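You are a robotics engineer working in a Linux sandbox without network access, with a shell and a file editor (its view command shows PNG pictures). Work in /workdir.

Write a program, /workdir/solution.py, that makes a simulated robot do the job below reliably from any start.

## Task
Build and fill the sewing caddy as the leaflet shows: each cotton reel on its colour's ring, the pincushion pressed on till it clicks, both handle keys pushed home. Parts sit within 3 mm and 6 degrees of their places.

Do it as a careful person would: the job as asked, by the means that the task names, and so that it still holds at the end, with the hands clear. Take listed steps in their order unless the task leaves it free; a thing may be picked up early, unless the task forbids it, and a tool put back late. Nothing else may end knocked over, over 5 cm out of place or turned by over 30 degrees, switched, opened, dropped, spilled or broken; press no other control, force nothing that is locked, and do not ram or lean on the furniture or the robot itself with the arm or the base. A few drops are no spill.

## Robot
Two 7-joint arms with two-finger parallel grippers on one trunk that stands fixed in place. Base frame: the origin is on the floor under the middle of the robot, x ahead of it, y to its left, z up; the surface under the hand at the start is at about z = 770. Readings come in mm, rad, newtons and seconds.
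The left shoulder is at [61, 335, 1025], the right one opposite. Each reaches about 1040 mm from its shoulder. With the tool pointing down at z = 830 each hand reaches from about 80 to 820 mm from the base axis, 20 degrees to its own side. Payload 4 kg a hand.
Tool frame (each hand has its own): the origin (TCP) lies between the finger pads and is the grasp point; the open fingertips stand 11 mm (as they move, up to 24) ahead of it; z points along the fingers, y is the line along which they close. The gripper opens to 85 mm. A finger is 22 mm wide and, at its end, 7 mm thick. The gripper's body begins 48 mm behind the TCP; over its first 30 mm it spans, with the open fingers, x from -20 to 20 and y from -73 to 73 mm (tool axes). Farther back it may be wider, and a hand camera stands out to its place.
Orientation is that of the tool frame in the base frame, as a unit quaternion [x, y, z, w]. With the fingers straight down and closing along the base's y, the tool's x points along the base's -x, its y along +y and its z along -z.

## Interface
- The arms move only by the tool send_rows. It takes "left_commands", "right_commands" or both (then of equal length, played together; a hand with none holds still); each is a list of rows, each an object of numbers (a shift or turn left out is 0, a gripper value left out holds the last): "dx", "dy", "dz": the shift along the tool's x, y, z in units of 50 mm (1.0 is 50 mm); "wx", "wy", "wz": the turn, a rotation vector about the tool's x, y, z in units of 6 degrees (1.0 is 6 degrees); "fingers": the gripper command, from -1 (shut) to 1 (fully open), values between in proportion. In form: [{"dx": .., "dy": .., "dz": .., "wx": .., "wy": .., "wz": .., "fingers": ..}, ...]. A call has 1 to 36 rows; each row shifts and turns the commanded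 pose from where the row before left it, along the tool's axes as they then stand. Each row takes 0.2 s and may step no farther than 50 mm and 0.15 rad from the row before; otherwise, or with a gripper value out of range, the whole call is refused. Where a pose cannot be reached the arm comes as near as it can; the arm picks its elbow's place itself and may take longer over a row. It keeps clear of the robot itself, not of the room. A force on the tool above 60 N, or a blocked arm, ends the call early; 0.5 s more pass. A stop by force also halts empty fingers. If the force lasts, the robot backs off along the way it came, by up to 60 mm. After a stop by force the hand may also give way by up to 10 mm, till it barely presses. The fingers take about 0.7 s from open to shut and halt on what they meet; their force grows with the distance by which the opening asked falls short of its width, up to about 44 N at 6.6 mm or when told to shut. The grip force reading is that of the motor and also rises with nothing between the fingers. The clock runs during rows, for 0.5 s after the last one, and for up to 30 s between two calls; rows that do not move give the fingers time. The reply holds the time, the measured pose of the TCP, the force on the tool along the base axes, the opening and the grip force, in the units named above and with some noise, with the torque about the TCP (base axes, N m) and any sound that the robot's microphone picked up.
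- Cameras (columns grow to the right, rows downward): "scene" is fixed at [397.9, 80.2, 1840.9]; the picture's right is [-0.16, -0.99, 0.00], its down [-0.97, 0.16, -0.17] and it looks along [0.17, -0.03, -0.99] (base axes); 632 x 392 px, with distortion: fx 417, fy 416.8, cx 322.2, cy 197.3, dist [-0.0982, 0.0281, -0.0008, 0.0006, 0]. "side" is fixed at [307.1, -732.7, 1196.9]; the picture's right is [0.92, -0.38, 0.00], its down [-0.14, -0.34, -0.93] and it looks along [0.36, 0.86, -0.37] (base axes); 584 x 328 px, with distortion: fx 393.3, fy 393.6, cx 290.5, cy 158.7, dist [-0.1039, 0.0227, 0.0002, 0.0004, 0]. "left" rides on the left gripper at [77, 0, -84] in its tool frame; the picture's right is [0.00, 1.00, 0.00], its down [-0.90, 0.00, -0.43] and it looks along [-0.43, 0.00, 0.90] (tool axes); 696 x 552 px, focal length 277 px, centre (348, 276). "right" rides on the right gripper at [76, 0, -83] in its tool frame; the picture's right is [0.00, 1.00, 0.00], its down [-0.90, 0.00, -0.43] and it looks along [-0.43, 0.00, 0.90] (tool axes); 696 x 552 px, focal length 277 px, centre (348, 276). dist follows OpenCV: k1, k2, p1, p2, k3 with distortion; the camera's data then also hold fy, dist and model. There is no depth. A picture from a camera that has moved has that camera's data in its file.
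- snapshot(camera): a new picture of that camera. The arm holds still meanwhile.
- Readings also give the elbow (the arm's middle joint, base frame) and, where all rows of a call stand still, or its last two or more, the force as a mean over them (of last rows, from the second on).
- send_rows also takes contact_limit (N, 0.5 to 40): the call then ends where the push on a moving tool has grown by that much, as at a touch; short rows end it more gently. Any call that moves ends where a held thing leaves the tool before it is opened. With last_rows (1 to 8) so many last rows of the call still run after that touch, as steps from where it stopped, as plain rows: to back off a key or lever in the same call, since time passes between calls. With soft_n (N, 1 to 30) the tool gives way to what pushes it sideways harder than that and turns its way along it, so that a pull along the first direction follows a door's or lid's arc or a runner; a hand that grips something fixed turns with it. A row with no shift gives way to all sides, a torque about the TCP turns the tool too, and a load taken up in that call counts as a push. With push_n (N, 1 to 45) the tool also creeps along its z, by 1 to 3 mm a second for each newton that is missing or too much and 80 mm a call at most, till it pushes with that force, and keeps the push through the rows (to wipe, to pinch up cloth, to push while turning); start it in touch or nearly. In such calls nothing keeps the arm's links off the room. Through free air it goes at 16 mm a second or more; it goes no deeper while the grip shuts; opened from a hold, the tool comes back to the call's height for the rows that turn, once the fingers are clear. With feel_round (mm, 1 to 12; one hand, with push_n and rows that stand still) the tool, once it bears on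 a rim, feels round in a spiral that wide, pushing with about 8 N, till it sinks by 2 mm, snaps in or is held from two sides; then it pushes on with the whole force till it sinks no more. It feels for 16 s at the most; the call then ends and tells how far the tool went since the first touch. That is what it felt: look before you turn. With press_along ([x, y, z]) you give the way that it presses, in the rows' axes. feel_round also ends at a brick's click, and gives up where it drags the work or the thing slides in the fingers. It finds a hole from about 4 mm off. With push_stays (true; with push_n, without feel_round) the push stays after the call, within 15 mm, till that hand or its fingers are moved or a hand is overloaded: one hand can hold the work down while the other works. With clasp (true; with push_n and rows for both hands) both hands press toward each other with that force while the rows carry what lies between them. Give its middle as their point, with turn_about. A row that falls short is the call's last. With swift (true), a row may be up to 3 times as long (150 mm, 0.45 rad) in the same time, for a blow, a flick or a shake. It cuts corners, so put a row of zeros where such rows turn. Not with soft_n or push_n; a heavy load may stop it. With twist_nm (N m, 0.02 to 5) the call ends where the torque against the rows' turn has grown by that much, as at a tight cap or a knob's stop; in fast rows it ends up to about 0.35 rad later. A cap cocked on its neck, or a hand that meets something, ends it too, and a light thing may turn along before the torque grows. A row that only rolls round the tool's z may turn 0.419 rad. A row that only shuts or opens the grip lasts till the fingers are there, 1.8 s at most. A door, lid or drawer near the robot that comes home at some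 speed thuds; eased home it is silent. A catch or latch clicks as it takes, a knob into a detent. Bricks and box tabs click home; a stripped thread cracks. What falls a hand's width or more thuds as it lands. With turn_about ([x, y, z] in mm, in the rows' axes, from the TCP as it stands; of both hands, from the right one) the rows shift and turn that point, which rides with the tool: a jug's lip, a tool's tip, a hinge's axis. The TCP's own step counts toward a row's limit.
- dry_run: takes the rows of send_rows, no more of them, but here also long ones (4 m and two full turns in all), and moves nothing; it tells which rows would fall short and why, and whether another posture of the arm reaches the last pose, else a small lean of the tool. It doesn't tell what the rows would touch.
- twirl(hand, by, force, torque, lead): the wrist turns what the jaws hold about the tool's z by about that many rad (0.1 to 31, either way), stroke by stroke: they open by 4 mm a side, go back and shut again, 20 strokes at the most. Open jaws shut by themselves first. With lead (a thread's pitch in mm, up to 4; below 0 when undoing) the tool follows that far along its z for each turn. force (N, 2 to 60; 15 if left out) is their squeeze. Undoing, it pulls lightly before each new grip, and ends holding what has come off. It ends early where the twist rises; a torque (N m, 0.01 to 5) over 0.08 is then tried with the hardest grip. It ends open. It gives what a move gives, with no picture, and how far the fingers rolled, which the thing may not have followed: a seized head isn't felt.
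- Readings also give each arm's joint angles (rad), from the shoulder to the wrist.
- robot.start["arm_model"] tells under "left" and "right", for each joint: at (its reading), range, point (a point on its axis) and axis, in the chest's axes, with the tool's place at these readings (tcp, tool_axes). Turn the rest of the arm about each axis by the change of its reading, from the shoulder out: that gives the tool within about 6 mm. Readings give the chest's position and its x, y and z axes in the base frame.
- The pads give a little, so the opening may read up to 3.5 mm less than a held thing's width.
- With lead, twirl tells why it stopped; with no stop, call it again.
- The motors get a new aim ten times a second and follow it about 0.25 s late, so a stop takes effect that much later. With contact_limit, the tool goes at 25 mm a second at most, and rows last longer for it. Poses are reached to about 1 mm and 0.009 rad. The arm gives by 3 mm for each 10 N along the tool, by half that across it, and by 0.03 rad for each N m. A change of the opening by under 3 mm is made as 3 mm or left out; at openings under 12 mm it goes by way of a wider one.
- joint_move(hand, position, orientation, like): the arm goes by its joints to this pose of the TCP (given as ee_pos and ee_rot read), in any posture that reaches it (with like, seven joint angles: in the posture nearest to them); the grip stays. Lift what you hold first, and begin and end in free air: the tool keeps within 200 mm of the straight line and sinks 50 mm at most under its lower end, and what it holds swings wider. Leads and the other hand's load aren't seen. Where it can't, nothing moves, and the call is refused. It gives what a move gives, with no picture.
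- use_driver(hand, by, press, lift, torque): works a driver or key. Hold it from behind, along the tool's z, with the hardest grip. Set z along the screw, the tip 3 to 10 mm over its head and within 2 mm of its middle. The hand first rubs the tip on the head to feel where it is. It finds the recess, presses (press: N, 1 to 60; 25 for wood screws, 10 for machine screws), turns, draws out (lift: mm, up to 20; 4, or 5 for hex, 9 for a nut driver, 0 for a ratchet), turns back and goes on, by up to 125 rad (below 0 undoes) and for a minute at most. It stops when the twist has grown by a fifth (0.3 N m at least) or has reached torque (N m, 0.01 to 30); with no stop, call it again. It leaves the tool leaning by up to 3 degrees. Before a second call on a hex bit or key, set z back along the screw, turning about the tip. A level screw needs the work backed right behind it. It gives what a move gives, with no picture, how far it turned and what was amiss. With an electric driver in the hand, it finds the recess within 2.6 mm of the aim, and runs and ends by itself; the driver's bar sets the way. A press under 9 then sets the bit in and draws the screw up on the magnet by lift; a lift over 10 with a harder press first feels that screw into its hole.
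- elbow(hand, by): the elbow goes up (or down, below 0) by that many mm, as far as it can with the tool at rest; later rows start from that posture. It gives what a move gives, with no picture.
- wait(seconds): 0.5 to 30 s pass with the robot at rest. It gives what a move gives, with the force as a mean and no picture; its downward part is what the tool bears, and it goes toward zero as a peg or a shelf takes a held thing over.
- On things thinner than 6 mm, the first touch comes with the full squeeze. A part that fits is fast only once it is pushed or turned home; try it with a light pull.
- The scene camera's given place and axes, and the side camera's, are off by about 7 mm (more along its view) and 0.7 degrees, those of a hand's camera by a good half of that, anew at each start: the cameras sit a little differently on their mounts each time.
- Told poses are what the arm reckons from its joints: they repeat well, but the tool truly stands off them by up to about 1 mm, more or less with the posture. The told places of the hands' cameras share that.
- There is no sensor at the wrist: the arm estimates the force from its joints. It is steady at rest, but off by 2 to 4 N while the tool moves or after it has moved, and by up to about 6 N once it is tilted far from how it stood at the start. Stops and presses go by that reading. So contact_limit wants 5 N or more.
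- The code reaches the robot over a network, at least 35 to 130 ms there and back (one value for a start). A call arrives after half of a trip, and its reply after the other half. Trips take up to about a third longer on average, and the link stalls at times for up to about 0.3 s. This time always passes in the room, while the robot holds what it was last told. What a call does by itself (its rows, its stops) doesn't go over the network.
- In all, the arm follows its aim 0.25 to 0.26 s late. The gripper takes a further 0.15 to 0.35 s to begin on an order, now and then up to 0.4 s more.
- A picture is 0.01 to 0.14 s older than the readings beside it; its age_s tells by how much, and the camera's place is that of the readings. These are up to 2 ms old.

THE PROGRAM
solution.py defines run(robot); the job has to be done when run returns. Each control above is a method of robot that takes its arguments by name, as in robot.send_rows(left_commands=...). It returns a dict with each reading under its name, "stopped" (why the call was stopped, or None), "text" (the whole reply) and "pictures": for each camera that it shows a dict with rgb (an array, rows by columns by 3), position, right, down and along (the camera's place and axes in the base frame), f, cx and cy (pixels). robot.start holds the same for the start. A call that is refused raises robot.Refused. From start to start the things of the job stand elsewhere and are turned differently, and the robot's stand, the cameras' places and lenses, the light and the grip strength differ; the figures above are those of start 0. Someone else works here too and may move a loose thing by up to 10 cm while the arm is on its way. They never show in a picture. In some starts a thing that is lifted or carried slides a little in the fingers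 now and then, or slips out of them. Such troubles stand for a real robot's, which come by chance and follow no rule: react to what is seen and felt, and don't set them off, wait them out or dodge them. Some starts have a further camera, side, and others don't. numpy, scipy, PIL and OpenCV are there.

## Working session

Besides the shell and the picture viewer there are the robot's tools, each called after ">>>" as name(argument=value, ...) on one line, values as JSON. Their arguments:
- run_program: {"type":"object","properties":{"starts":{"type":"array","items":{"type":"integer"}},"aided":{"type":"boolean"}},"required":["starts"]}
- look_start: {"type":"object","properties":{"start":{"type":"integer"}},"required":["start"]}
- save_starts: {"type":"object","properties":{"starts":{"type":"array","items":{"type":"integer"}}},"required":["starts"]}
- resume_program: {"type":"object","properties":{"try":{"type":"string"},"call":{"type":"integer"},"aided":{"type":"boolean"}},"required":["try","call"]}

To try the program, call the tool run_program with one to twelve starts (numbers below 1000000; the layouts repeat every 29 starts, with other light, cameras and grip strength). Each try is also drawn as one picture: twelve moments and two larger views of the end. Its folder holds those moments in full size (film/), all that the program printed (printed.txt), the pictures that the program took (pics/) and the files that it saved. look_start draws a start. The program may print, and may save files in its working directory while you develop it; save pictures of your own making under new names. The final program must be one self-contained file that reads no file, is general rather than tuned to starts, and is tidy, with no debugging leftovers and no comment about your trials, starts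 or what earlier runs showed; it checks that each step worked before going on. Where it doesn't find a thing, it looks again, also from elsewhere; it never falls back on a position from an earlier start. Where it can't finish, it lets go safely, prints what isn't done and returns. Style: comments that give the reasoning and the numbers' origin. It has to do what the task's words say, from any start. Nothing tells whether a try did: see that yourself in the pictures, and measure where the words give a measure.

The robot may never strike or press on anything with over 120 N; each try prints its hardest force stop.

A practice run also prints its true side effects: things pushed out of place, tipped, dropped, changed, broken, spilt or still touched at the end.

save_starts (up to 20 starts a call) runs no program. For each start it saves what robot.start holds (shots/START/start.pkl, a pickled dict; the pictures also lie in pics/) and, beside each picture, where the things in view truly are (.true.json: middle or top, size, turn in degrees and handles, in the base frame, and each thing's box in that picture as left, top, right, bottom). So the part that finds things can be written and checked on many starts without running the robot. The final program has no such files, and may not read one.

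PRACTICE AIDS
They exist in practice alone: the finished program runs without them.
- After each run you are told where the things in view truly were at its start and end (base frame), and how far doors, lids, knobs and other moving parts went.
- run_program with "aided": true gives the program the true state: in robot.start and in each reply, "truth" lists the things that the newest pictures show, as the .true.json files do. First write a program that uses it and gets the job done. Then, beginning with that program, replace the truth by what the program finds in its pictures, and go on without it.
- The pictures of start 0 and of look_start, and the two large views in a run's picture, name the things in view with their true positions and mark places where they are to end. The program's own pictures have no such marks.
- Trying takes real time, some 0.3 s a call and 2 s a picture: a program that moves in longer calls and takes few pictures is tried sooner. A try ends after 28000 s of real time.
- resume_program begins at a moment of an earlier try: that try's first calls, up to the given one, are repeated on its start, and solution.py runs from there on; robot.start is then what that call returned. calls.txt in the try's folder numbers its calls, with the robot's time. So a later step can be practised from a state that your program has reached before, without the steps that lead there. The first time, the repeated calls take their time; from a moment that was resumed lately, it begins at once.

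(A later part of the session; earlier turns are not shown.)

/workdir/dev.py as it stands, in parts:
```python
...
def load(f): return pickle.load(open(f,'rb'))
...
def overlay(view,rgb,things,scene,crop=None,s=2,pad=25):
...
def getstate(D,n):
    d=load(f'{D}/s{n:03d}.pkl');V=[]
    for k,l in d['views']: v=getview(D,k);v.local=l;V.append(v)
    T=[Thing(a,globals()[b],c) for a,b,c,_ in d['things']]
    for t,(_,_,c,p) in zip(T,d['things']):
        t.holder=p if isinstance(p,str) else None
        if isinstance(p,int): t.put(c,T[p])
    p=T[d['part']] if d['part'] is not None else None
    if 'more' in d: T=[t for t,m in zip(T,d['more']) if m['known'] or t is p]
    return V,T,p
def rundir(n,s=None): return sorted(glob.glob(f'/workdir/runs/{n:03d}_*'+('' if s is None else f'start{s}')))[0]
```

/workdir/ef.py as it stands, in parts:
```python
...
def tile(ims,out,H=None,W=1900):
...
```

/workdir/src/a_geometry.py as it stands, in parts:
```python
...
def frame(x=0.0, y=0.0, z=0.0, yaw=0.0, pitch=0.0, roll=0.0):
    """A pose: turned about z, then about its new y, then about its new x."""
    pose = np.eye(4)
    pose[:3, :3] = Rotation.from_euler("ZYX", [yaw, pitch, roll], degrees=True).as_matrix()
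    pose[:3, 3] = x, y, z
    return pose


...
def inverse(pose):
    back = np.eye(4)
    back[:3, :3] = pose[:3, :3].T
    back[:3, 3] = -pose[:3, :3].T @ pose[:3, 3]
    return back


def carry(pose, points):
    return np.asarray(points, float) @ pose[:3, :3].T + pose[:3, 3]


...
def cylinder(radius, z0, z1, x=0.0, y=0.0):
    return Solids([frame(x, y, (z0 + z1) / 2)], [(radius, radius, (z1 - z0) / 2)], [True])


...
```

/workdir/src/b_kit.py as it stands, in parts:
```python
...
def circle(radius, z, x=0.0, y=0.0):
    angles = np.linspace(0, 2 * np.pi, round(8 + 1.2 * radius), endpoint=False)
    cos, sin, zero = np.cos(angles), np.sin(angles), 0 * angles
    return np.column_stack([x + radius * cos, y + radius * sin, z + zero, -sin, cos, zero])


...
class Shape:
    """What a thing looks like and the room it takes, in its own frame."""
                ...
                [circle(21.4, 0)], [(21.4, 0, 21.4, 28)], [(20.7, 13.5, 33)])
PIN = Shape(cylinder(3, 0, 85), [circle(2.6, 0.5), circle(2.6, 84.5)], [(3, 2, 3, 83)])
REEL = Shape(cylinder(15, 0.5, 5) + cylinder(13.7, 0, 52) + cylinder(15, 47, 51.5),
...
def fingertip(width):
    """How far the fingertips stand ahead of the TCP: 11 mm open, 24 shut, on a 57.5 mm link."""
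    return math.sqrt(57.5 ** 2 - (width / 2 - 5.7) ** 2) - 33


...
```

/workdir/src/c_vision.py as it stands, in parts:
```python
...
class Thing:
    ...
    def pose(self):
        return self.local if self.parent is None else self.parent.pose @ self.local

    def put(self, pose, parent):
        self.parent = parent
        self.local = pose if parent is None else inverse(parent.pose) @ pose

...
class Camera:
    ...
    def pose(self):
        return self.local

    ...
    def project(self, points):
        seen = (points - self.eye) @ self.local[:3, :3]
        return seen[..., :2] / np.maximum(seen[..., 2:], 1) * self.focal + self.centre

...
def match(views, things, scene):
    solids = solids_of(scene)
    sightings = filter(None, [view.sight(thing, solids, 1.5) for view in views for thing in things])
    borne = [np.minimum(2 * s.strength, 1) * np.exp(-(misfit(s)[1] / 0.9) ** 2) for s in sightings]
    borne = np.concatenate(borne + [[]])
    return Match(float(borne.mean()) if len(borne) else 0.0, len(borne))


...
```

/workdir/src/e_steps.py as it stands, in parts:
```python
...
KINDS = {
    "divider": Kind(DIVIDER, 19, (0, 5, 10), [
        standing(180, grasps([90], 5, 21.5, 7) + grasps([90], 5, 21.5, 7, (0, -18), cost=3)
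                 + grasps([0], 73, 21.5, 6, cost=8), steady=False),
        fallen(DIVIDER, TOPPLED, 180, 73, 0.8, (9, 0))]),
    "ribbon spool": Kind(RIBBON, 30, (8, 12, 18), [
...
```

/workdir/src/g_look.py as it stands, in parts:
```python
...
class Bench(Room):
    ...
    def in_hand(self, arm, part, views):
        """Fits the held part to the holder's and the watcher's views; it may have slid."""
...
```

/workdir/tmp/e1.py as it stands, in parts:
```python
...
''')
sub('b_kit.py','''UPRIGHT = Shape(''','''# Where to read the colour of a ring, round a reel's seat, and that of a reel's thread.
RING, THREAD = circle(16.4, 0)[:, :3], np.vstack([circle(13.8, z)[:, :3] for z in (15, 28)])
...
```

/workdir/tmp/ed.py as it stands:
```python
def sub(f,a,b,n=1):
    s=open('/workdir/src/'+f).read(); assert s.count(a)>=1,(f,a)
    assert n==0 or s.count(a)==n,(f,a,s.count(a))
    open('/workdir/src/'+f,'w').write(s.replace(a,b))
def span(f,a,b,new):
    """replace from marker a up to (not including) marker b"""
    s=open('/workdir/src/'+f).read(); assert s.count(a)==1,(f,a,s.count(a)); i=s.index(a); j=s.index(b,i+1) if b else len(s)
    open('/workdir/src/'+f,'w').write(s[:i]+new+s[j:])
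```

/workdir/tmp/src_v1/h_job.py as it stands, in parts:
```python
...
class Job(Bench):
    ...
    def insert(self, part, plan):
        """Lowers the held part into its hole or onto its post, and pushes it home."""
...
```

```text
  slid? 0.30/86 -0.1 0.66/115 9.6 (5.16 5.44 -0.00 | -9.71 0.03 0.05)
  slid? 0.39/143 2.6 0.64/107 8.9 (-5.07 8.31 0.26 | 2.88 -0.09 -0.21)
36 132 key 1 [0.70/64, 0.50/46] (1.98 -8.91 0.00 | 0.00 0.00 0.00) -> (-1.65 -0.01 0.07 | 0.01 -0.23 -0.08) 0.49/43
  slid? 0.62/102 8.2 0.66/91 8.7 (-1.98 1.70 0.01 | -3.07 0.12 -0.01)
  slid? 0.31/129 0.3 0.67/91 8.7 (-5.01 -4.75 -0.17 | 1.06 0.11 -0.01)
36 136 key 1 [0.64/62, 0.60/40] (0.87 8.15 0.00 | 0.00 0.00 0.00) -> (-1.66 0.01 -0.63 | -0.10 -2.96 -0.05) 0.63/35
36 136 key 2 [0.64/62, 0.60/40] (-1.35 -1.24 0.00 | -5.29 0.00 0.00) -> (-1.51 -0.02 -0.63 | -0.07 -3.27 -0.02) 0.62/35
  slid? 0.18/144 -3.5 0.72/132 12.0 (3.70 6.77 -0.07 | -1.16 -0.12 -0.09)
  slid? 0.37/137 1.9 0.72/132 12.1 (2.79 3.00 -0.04 | -6.44 -0.11 -0.03)
  slid? 0.28/133 -0.6 0.68/132 10.9 (-3.21 -4.28 -0.14 | -0.83 -0.29 -0.23)
  slid? 0.30/111 -0.1 0.68/132 10.8 (-3.11 -1.90 -0.07 | -14.71 -0.37 -0.10)
  slid? 0.22/152 -2.5 0.66/150 11.2 (-2.53 7.53 -0.02 | 13.85 -0.02 0.10)
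  slid? 0.37/53 1.2 0.73/46 7.2 (-0.21 -5.98 -0.12 | -1.06 -0.00 -0.05)
  slid? 0.31/50 0.2 0.72/47 7.2 (-0.88 -1.30 -0.00 | 11.22 0.01 -0.08)
  slid? 0.50/78 4.4 0.54/100 5.9 (-0.70 0.13 0.04 | -2.36 0.01 0.08)
  slid? 0.45/90 3.5 0.55/101 6.2 (-2.23 1.83 0.04 | -0.47 -0.01 0.01)
  slid? 0.25/68 -1.1 0.56/79 5.8 (-1.70 8.81 -0.48 | -7.34 0.04 0.07)
  slid? 0.59/33 4.1 0.63/34 4.7 (0.53 -3.93 -0.04 | -0.78 0.01 0.00)
  slid? 0.47/32 2.5 0.65/26 4.5 (8.60 -1.79 -0.16 | 1.54 -0.06 -0.15)
37 43 pin 1 [0.64/10, 0.61/26] (-3.12 -2.58 0.00 | 0.00 0.00 0.00) -> (-0.46 0.29 6.18 | -0.02 2.04 0.06) 0.66/24
  slid? 0.14/22 -1.9 0.63/34 4.8 (-2.40 0.61 -0.05 | -18.08 0.03 0.02)
37 43 pin 2 [0.64/10, 0.61/26] (3.41 -2.64 0.00 | 18.99 0.00 0.00) -> (-0.05 -0.03 2.82 | -0.01 -0.14 0.03) 0.62/24
37 49 pin 1 [0.85/10, 0.84/25] (1.25 4.65 0.00 | 0.00 0.00 0.00) -> (0.26 0.05 -4.15 | 0.00 -0.19 0.04) 0.89/27
  slid? 0.10/22 -2.3 0.84/38 8.3 (2.21 4.75 -0.01 | -18.13 0.03 0.04)
37 49 pin 2 [0.85/10, 0.84/25] (-1.91 -2.51 0.00 | 17.64 0.00 0.00) -> (0.15 0.07 -2.89 | 0.00 -0.13 0.06) 0.84/26
  slid? 0.94/36 9.6 0.94/40 10.1 (-0.67 2.82 0.06 | 0.16 -0.02 -0.07)
  slid? 0.84/46 9.2 0.94/40 10.2 (2.60 -9.11 0.07 | 0.05 -0.02 -0.06)
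37 55 pin 1 [0.94/11, 0.94/26] (-2.99 11.72 0.00 | 0.00 0.00 0.00) -> (-0.17 -0.01 -12.09 | -0.00 0.23 -0.05) 0.80/33
  slid? 0.74/41 7.0 0.94/40 10.2 (1.34 -0.08 0.17 | 2.17 -0.02 -0.11)
37 55 pin 2 [0.94/11, 0.94/26] (-1.40 3.40 0.00 | -4.76 0.00 0.00) -> (-0.15 -0.03 -3.19 | -0.00 0.34 -0.14) 0.94/28
  slid? 0.31/58 0.1 0.76/38 7.1 (1.93 -11.57 0.01 | 7.81 0.01 0.13)
  slid? 0.77/43 7.7 0.80/47 8.6 (-0.92 5.57 0.03 | 0.06 -0.01 -0.02)
  slid? 0.63/42 5.4 0.79/46 8.4 (-3.22 4.34 0.29 | 0.09 -0.01 0.01)
37 67 pin 1 [0.79/15, 0.73/28] (2.48 -1.37 0.00 | 0.00 0.00 0.00) -> (-0.07 0.01 -3.05 | 0.00 0.15 -0.04) 0.79/30
  slid? 0.41/37 1.6 0.80/47 8.6 (-6.32 16.59 0.65 | 5.54 -0.00 0.23)
37 67 pin 2 [0.79/15, 0.73/28] (4.05 -11.60 0.00 | -7.86 0.00 0.00) -> (0.03 0.03 -5.60 | 0.00 -0.00 -0.01) 0.79/30
  slid? 0.51/128 6.1 0.79/131 14.1 (-3.18 4.95 0.10 | -1.28 -0.05 -0.17)
  slid? 0.36/114 1.7 0.79/131 14.1 (-0.83 -7.28 -0.23 | -5.49 0.03 0.05)
  slid? 0.40/143 3.1 0.79/137 14.2 (0.48 -5.03 -0.07 | -2.30 -0.02 -0.03)
  slid? 0.57/134 7.9 0.79/137 14.2 (-0.31 2.65 -0.02 | 1.23 0.01 0.08)
  slid? 0.21/121 -2.6 0.82/131 14.8 (2.35 6.48 0.26 | 3.47 0.01 -0.01)
  slid? 0.45/131 4.2 0.82/130 14.7 (-0.01 -6.08 0.07 | -3.56 -0.04 -0.16)
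  slid? 0.23/148 -2.0 0.75/135 13.2 (-2.26 -6.77 0.28 | 1.05 -0.03 -0.08)
  slid? 0.32/142 0.7 0.75/135 13.0 (4.78 -7.74 -0.03 | 10.75 -0.01 -0.03)
  slid? 0.42/136 3.5 0.82/136 15.3 (0.74 -4.99 -0.07 | -1.76 0.00 0.01)
  slid? 0.58/132 8.0 0.82/136 15.3 (-1.49 -0.07 -0.02 | -2.79 0.02 0.08)
  slid? 0.18/188 -4.1 0.71/240 15.8 (4.23 7.41 0.19 | -0.17 -0.20 0.58)
  slid? 0.24/130 -1.7 0.71/240 15.8 (2.14 8.62 -0.41 | -17.12 -0.18 0.30)
  slid? 0.67/256 15.0 0.70/255 15.8 (0.08 0.25 0.06 | 0.12 0.24 0.01)
  slid? 0.20/238 -3.9 0.70/255 15.8 (-3.26 5.28 0.16 | 14.91 0.25 0.27)
  slid? 0.23/315 -3.0 0.70/317 17.9 (2.84 4.98 -0.21 | 0.71 -0.68 0.05)
  slid? 0.12/319 -8.1 0.70/317 17.8 (0.39 2.23 -0.17 | -17.81 -0.18 -0.06)
  slid? 0.31/108 0.3 0.62/89 7.6 (-3.18 -7.86 0.04 | 11.13 0.00 -0.05)
37 121 key 1 [0.74/64, 0.56/28] (4.54 7.12 0.00 | 0.00 0.00 0.00) -> (-2.55 -0.06 -0.34 | 0.00 12.45 -0.08) 0.29/25
  slid? 0.35/112 1.4 0.62/86 7.3 (4.61 -12.23 -0.07 | 40.62 0.14 -0.05)
37 121 key 2 [0.74/64, 0.56/28] (3.45 10.53 0.00 | -19.10 0.00 0.00) -> (-3.86 -0.08 1.32 | -0.08 22.97 -0.09) 0.56/22
  slid? 0.54/91 5.8 0.81/105 13.0 (5.08 0.81 0.03 | -0.57 -0.03 -0.06)
  slid? 0.34/108 1.0 0.81/105 13.1 (-2.76 6.15 -0.08 | 6.35 0.04 -0.04)
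  slid? 0.66/138 10.6 0.67/138 11.0 (0.05 -0.33 -0.03 | -0.12 -0.04 0.09)
  slid? 0.22/149 -2.5 0.67/138 11.0 (3.52 8.17 0.04 | -0.33 0.14 0.16)
  slid? 0.24/168 -1.8 0.67/138 10.9 (0.77 -4.09 -0.05 | 16.24 -0.04 0.12)
  slid? 0.69/139 11.5 0.76/139 13.5 (0.10 -0.50 -0.05 | -0.31 -0.11 0.05)
  slid? 0.57/136 8.0 0.73/139 12.7 (1.31 -3.62 0.01 | 1.11 0.01 0.01)
  slid? 0.39/173 3.0 0.74/139 13.1 (-0.57 10.67 0.27 | 15.50 -0.06 -0.02)
  slid? 0.24/114 -1.6 0.65/119 9.6 (1.60 1.30 0.20 | -0.75 -0.01 -0.04)
  slid? 0.24/140 -1.8 0.65/119 9.6 (-2.28 1.43 0.17 | 14.73 -0.02 -0.04)
  slid? 0.39/47 1.5 0.54/52 4.3 (4.43 -0.46 0.17 | 1.99 -0.00 0.01)
44 29 thimble 1 [0.64/31, 0.77/20] (3.26 -10.52 0.00 | 0.00 0.00 0.00) -> (3.31 0.40 8.58 | 0.01 2.23 -0.01) 0.57/21
  slid? 0.22/61 -1.6 0.54/52 4.3 (1.57 -13.74 0.25 | 8.48 -0.01 0.05)
44 29 thimble 2 [0.64/31, 0.77/20] (4.63 6.08 0.00 | -6.49 0.00 0.00) -> (3.37 0.38 8.15 | 0.02 1.67 0.05) 0.57/21
  slid? 0.39/98 2.1 0.56/102 6.7 (1.64 3.29 -0.20 | -3.40 0.01 0.01)
  slid? 0.21/88 -2.1 0.61/103 7.9 (-4.18 1.55 0.32 | 17.31 -0.02 -0.04)
  slid? 0.86/24 6.8 0.86/27 7.3 (-2.08 4.54 0.05 | -0.01 0.01 0.02)
  slid? 0.38/26 1.1 0.82/27 6.8 (-6.63 2.44 0.06 | 0.97 0.01 0.03)
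44 45 pin 1 [0.00/0, 0.85/24] (4.27 2.94 0.00 | 0.00 0.00 0.00) -> (0.05 0.10 -5.87 | 0.00 0.05 0.03) 0.82/27
  slid? 0.26/32 -0.5 0.87/25 7.1 (2.73 3.56 0.21 | 17.19 0.04 0.14)
  slid? 0.98/31 9.5 0.98/34 9.9 (-0.45 1.67 0.00 | -0.00 0.00 0.01)
  slid? 0.37/30 1.0 0.97/35 10.0 (-5.90 -3.39 0.04 | -16.13 -0.01 -0.00)
44 51 pin 2 [0.99/7, 0.98/24] (3.07 6.88 0.00 | 16.61 0.00 0.00) -> (-0.01 0.02 -2.50 | 0.00 0.04 -0.01) 0.97/26
  slid? 0.23/35 -1.0 0.88/35 8.5 (-12.63 25.46 0.07 | 16.27 0.00 0.01)
44 57 pin 0 [0.17/10, 0.25/25] (0.00 0.00 0.00 | 0.00 0.00 0.00) -> (-25.65 0.01 -24.54 | 0.01 16.42 -0.02) 0.88/35
  slid? 0.20/42 -1.6 0.88/35 8.5 (-14.45 26.03 0.03 | 14.99 -0.01 -0.03)
44 57 pin 1 [0.17/10, 0.25/25] (1.70 4.63 0.00 | 0.00 0.00 0.00) -> (-27.27 0.01 -29.91 | 0.01 16.47 -0.02) 0.88/35
  slid? 0.10/18 -2.2 0.89/34 8.5 (-3.11 26.15 0.02 | -1.63 0.01 0.01)
44 57 pin 2 [0.17/10, 0.25/25] (-4.76 -10.43 0.00 | 18.58 0.00 0.00) -> (-22.72 0.03 -14.46 | 0.01 16.48 0.01) 0.89/34
  slid? 0.21/35 -1.3 0.79/35 7.2 (-11.71 16.68 0.05 | 21.97 0.01 0.03)
44 59 pin 0 [0.15/10, 0.23/25] (0.00 0.00 0.00 | 0.00 0.00 0.00) -> (-32.24 0.04 -13.91 | 0.02 22.46 0.02) 0.79/35
  slid? 0.28/51 -0.4 0.79/32 6.9 (-5.69 3.11 -0.21 | 23.49 -0.01 -0.11)
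44 59 pin 1 [0.15/10, 0.23/25] (1.46 10.73 0.00 | 0.00 0.00 0.00) -> (-30.60 0.02 -9.81 | 0.02 22.48 0.02) 0.79/32
  slid? 0.18/36 -1.7 0.79/35 7.3 (-20.42 22.98 0.11 | 36.22 -0.01 0.06)
44 59 pin 2 [0.15/10, 0.23/25] (2.55 -10.43 0.00 | -13.35 0.00 0.00) -> (-32.21 0.02 -13.65 | 0.02 22.53 0.01) 0.79/35
  slid? 0.79/38 7.6 0.87/32 8.0 (1.14 -6.36 0.02 | 0.03 -0.00 -0.02)
  slid? 0.79/34 7.1 0.83/36 7.9 (-0.64 1.31 0.02 | -0.85 0.01 0.04)
  slid? 0.25/126 -1.4 0.80/134 14.5 (-3.67 0.65 0.03 | -1.57 0.07 0.20)
  slid? 0.18/114 -3.1 0.80/134 14.5 (4.23 2.15 -0.06 | -3.66 0.03 0.10)
  slid? 0.46/137 4.8 0.75/140 13.4 (-1.65 5.32 0.03 | 0.24 0.03 0.11)
  slid? 0.24/129 -1.7 0.75/140 13.2 (-5.64 -2.08 -0.44 | -6.67 0.05 0.02)
  slid? 0.17/86 -3.1 0.86/93 13.5 (4.54 9.52 0.08 | 0.24 0.13 0.15)
  slid? 0.18/134 -3.3 0.87/93 13.6 (8.70 -8.63 -0.42 | 21.91 0.09 0.18)
  slid? 0.35/134 1.4 0.79/141 14.6 (-1.54 11.22 0.16 | 1.69 0.00 0.01)
  slid? 0.19/127 -3.0 0.79/141 14.7 (1.84 11.10 0.08 | 17.11 -0.04 0.39)
  slid? 0.25/150 -1.6 0.81/138 14.9 (3.39 5.89 -0.11 | -12.89 -0.04 0.05)
  slid? 0.52/233 8.5 0.68/236 14.8 (-3.10 13.06 0.28 | 0.21 0.33 0.15)
  slid? 0.38/236 3.2 0.68/236 14.7 (-1.62 3.74 -0.22 | -2.11 0.13 0.06)
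  slid? 0.27/185 -1.1 0.71/194 14.3 (3.61 6.46 -0.17 | 0.16 -0.04 -0.00)
  slid? 0.58/232 10.7 0.68/243 15.0 (1.44 -9.84 0.00 | -0.32 0.12 -0.15)
  slid? 0.22/260 -3.2 0.69/241 15.0 (-2.80 -1.98 0.06 | 8.39 0.13 0.33)
  slid? 0.63/271 13.4 0.65/271 14.3 (0.68 -0.22 -0.30 | 0.17 -0.18 -0.24)
  slid? 0.56/284 10.8 0.64/270 14.1 (4.98 -0.34 -1.02 | 0.64 -0.58 -0.21)
  slid? 0.10/282 -8.5 0.64/270 14.1 (-0.59 0.53 -0.28 | 17.73 0.00 -0.45)
  slid? 0.29/277 -0.5 0.73/295 18.5 (-2.63 10.04 1.18 | -0.32 0.33 0.34)
  slid? 0.22/331 -3.5 0.73/295 18.4 (-4.35 -10.75 0.60 | -6.95 -0.17 1.04)
  slid? 0.73/80 9.5 0.75/80 10.2 (-0.75 -1.38 0.03 | -0.47 0.03 -0.06)
  slid? 0.57/80 6.1 0.76/80 10.2 (0.80 1.68 0.04 | -1.41 0.06 -0.08)
44 148 key 2 [0.76/64, 0.58/16] (1.32 -2.85 0.00 | 7.03 0.00 0.00) -> (-1.38 -0.02 0.60 | -0.03 8.93 -0.04) 0.99/8
  slid? 0.57/108 7.0 0.59/106 7.5 (0.21 -0.98 -0.03 | 2.44 -0.07 0.03)
  slid? 0.42/93 2.9 0.59/106 7.5 (3.50 0.39 -0.02 | 2.21 -0.07 0.04)
  slid? 0.33/95 0.7 0.59/106 7.5 (1.66 7.21 -0.02 | -16.72 -0.09 0.04)
{('divider', 0): [6, np.int64(0)], ('divider', 1): [6, np.int64(0)], ('divider', 2): [6, np.int64(1)], ('ribbon spool', 0): [3, np.int64(0)], ('ribbon spool', 1): [3, np.int64(0)], ('ribbon spool', 2): [3, np.int64(0)], ('thimble', 0): [3, np.int64(0)], ('thimble', 1): [3, np.int64(2)], ('thimble', 2): [3, np.int64(1)], ('pincushion', 0): [3, np.int64(0)], ('pincushion', 1): [3, np.int64(1)], ('pincushion', 2): [3, np.int64(1)], ('pin', 0): [15, np.int64(3)], ('pin', 1): [15, np.int64(12)], ('pin', 2): [15, np.int64(12)], ('reel', 0): [15, np.int64(0)], ('reel', 1): [15, np.int64(0)], ('reel', 2): [15, np.int64(0)], ('upright', 0): [7, np.int64(0)], ('upright', 1): [7, np.int64(0)], ('upright', 2): [7, np.int64(0)], ('handle bar', 0): [4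, np.int64(0)], ('handle bar', 1): [4, np.int64(0)], ('handle bar', 2): [4, np.int64(0)], ('key', 0): [7, np.int64(0)], ('key', 1): [7, np.int64(3)], ('key', 2): [7, np.int64(3)]}
```

```bash
cd /workdir; cat > tmp/p1.py <<'E'
import sys;sys.path.insert(0,'/workdir')
from dev import *
ims=[]
for s,n in ((36,64),(36,70),(44,57),(34,79),(33,41),(37,55)):
    V,T,p=getstate(rundir(13,s),n);v=V[1]
    u=v.project(carry(p.pose,[0,0,15])).astype(int);c=(max(u[1]-45,0),u[1]+45,max(u[0]-40,0),u[0]+40)
    ims.append(overlay(v,v.rgb,[p],T,crop=c,s=5))
tile(ims,'tmp/o.png',W=1200)
E
python tmp/p1.py
```

```text
(no output)
```

View /workdir/tmp/o.png

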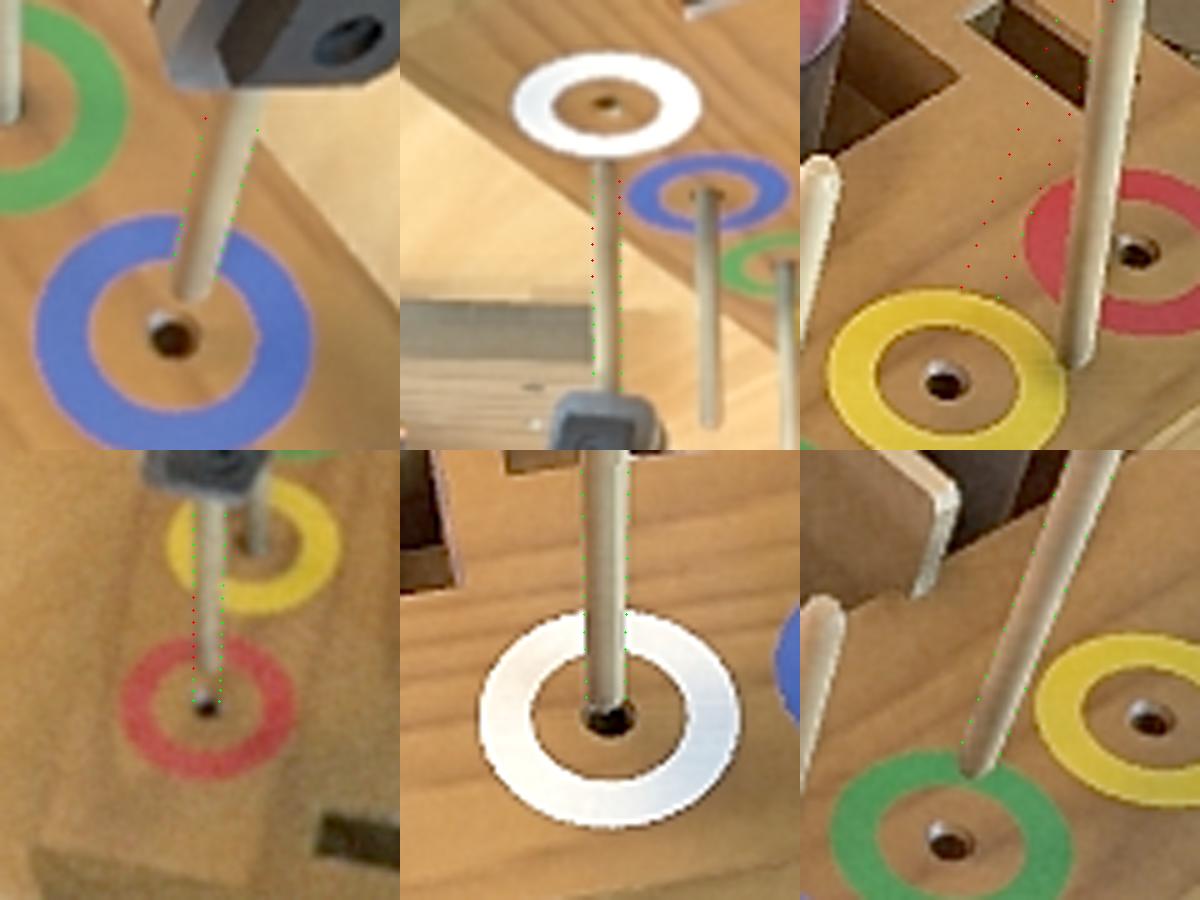

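```bash
cd /workdir; cat > t10.py <<'E'
import dev
from dev import *
# in-hand search on recorded line-ups: false slides, and made-up slides.  t10.py KINDS NTRIES starts
class A_: pass
class J(Bench):
    def __init__(s,T): s._T=T
    things=property(lambda s:s._T)
dev.log=lambda *a:None
rng=np.random.default_rng(1);stat={};ax={}
for s in map(int,sys.argv[3:]):
    D=rundir(13,s)
    for n in sorted(int(f[-7:-4]) for f in glob.glob(D+'/s*.pkl')):
        d=load(f'{D}/s{n:03d}.pkl')
        if len(d['views'])!=2 or not isinstance(d['things'][d['part']][3],str) or d['things'][d['part']][0] not in sys.argv[1].split(','): continue
        V,T,p=getstate(D,n);arm=A_();arm.pose=V[0].tool;arm.width=V[0].width;arm.parent=None;p.put(p.pose,arm);j=J(T)
        pads=arm.pose@frame(z=fingertip(arm.width)-8,roll=90);true=p.pose.copy();m0=[match([v],[p],T) for v in V]
        for k in range(int(sys.argv[2])):
            off=frame() if k==0 else frame(rng.uniform(-5,5),rng.uniform(-12,12),yaw=rng.uniform(-20,20)*(k>1))
            p.put(pads@off@inverse(pads)@true,arm);m=j.in_hand(arm,p,V);e=inverse(true)@p.pose
            if k==0: ax.setdefault((p.name,'first'),[]).append(round(e[2,3]));true=p.pose.copy();continue
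            lat=np.linalg.norm(e[:2,3])
            ax.setdefault((p.name,'again'),[]).append(round(e[2,3]) if lat<1 else 'X%.0f%s'%(lat,'!' if m.score>.42 and m.count>=10 else ''))
for k,v in ax.items(): print(k,*v)
E
python - <<'E'
import sys;sys.path.insert(0,'/workdir/tmp')
from ed import *
sub('b_kit.py',"PIN = Shape(cylinder(3, 0, 85), [circle(2.6, 0.5), circle(2.6, 84.5)], [(3, 2, 3, 83)])",
"""# Only its rounded ends tell how far along a pin lies, so their outlines count twice.
PIN = Shape(cylinder(3, 1.2, 83.8), [np.empty((0, 6))], [(3, 2, 3, 83)], [(2.8, 1.3, 1.3), (2.8, 1.3, 83.7)] * 2)""")
E
(python t10.py pin 3 35 36 37 38 > tmp/a.txt &  python t10.py pin 3 39 40 42 43 44 > tmp/b.txt; wait); cat tmp/a.txt tmp/b.txt
```

```text
('pin', 'first') 0 0 1 -1 0 0 0 1 1 -2 5 0 0 0 -2 1 0 0 1 0
('pin', 'again') X2! 0 0 0 0 0 1 0 0 0 0 0 0 0 0 0 0 0 0 X3! 0 0 -1 0 0 0 0 0 -1 0 X15! 0 0 0 0 0 0 0 0 0
('pin', 'first') -2 1 -2 17 21 -12 0 -2 -2 -1 0 -5 1 0 -1 1 1 1 0 1 -1 0 1 -13 -10 1
('pin', 'again') 0 -11 0 X3! 0 X5! 0 X2! 0 X7! 0 X106! 0 0 0 -14 0 0 0 X5! X1! X14 X2! X4 0 0 0 0 0 X6 0 0 0 0 0 0 0 1 0 1 3 3 0 0 0 0 0 0 -4 0 0 0
```

```bash
cd /workdir; for s in 34 35 36 37 38 39 40; do W=900 ./L 13 $s FINAL | sed "s/[()',]//g; s/ 0\./ ./g" ; done; grep -h CHECK runs/013_*/log.txt | python -c "
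import sys,re,collections
D=collections.defaultdict(list)
for l in sys.stdin:
    m=re.match(r'CHECK (.*?) \[(.*?)\] \((.*?) \|',l);s=[x.split('/') for x in m[2].split(', ')];n=sum(int(b) for a,b in s);D[m[1]].append((sum(float(a)*int(b) for a,b in s)/max(n,1),n))
for k,v in D.items(): print(k,len(v),[(round(a,2),b) for a,b in sorted(v)[:4]],'min n',min(b for a,b in v))"
```

```text
836:FINAL [div .77/96 div .73/91 rib .61/165 thi .61/63 pin .59/88 pin .67/8 pin .48/8 pin .39/8 pin .57/8 pin .60/8 ree .53/112 ree .54/103 ree .62/99 ree .50/107 ree .59/111 upr .37/178 upr .43/142 han .57/403 key .36/146 key .59/141]
702:FINAL [div .77/75 div .79/69 rib .65/108 thi .61/30 pin .70/47 pin .46/8 pin .44/8 pin .48/4 pin .48/4 pin .54/4 ree .43/163 ree .69/163 ree .76/141 ree .72/100 ree .55/121 upr .53/162 upr .52/95 han .53/374 key .32/145 key .65/131]
772:FINAL [div .80/70 div .62/74 rib .76/48 thi .88/22 pin .69/53 pin .00/0 pin .00/0 pin .34/4 pin .38/8 pin .56/8 ree .67/129 ree .73/120 ree .49/130 ree .55/160 ree .44/169 upr .55/115 upr .42/103 han .71/370 key .58/127 key .52/140]
695:FINAL [div .77/80 div .69/68 rib .64/55 thi .36/18 pin .87/29 pin .61/8 pin .62/4 pin .82/4 pin .00/0 pin .87/4 ree .70/168 ree .62/153 ree .71/126 ree .56/125 ree .63/143 upr .56/124 upr .68/110 han .54/369 key .39/146 key .70/122]
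705:FINAL [div .82/86 div .71/78 rib .72/131 thi .66/50 pin .66/57 pin .52/8 pin .49/8 pin .50/8 pin .50/4 pin .81/4 ree .72/146 ree .52/145 ree .63/127 ree .54/121 ree .52/115 upr .45/140 upr .39/78 han .38/351 key .45/145 key .56/120]
723:FINAL [div .87/61 div .73/74 rib .86/29 thi .00/0 pin .87/23 pin .68/4 pin .50/4 pin .00/0 pin .58/4 pin .72/4 ree .72/152 ree .63/143 ree .63/127 ree .68/108 ree .72/148 upr .66/179 upr .71/157 han .72/406 key .53/146 key .70/149]
708:FINAL [div .71/62 div .62/76 rib .70/37 thi .59/11 pin .76/26 pin .75/8 pin .80/4 pin .00/0 pin .00/0 pin .51/4 ree .57/156 ree .69/150 ree .73/125 ree .77/114 ree .57/146 upr .59/178 upr .61/139 han .64/402 key .59/146 key .69/141]
divider 24 [(0.67, 125), (0.71, 126), (0.75, 112), (0.77, 111)] min n 107
ribbon spool 12 [(0.63, 136), (0.63, 129), (0.66, 161), (0.66, 141)] min n 111
thimble 12 [(0.58, 67), (0.69, 66), (0.7, 75), (0.7, 66)] min n 66
pincushion 13 [(0.5, 109), (0.55, 110), (0.55, 86), (0.55, 82)] min n 71
pin 59 [(0.4, 60), (0.51, 79), (0.58, 60), (0.62, 29)] min n 29
reel 61 [(0.18, 151), (0.22, 83), (0.23, 89), (0.43, 91)] min n 83
upright 35 [(0.52, 248), (0.62, 236), (0.63, 272), (0.64, 235)] min n 218
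handle bar 11 [(0.65, 171), (0.68, 290), (0.7, 309), (0.71, 266)] min n 171
key 56 [(0.53, 113), (0.54, 129), (0.54, 156), (0.55, 128)] min n 76
```

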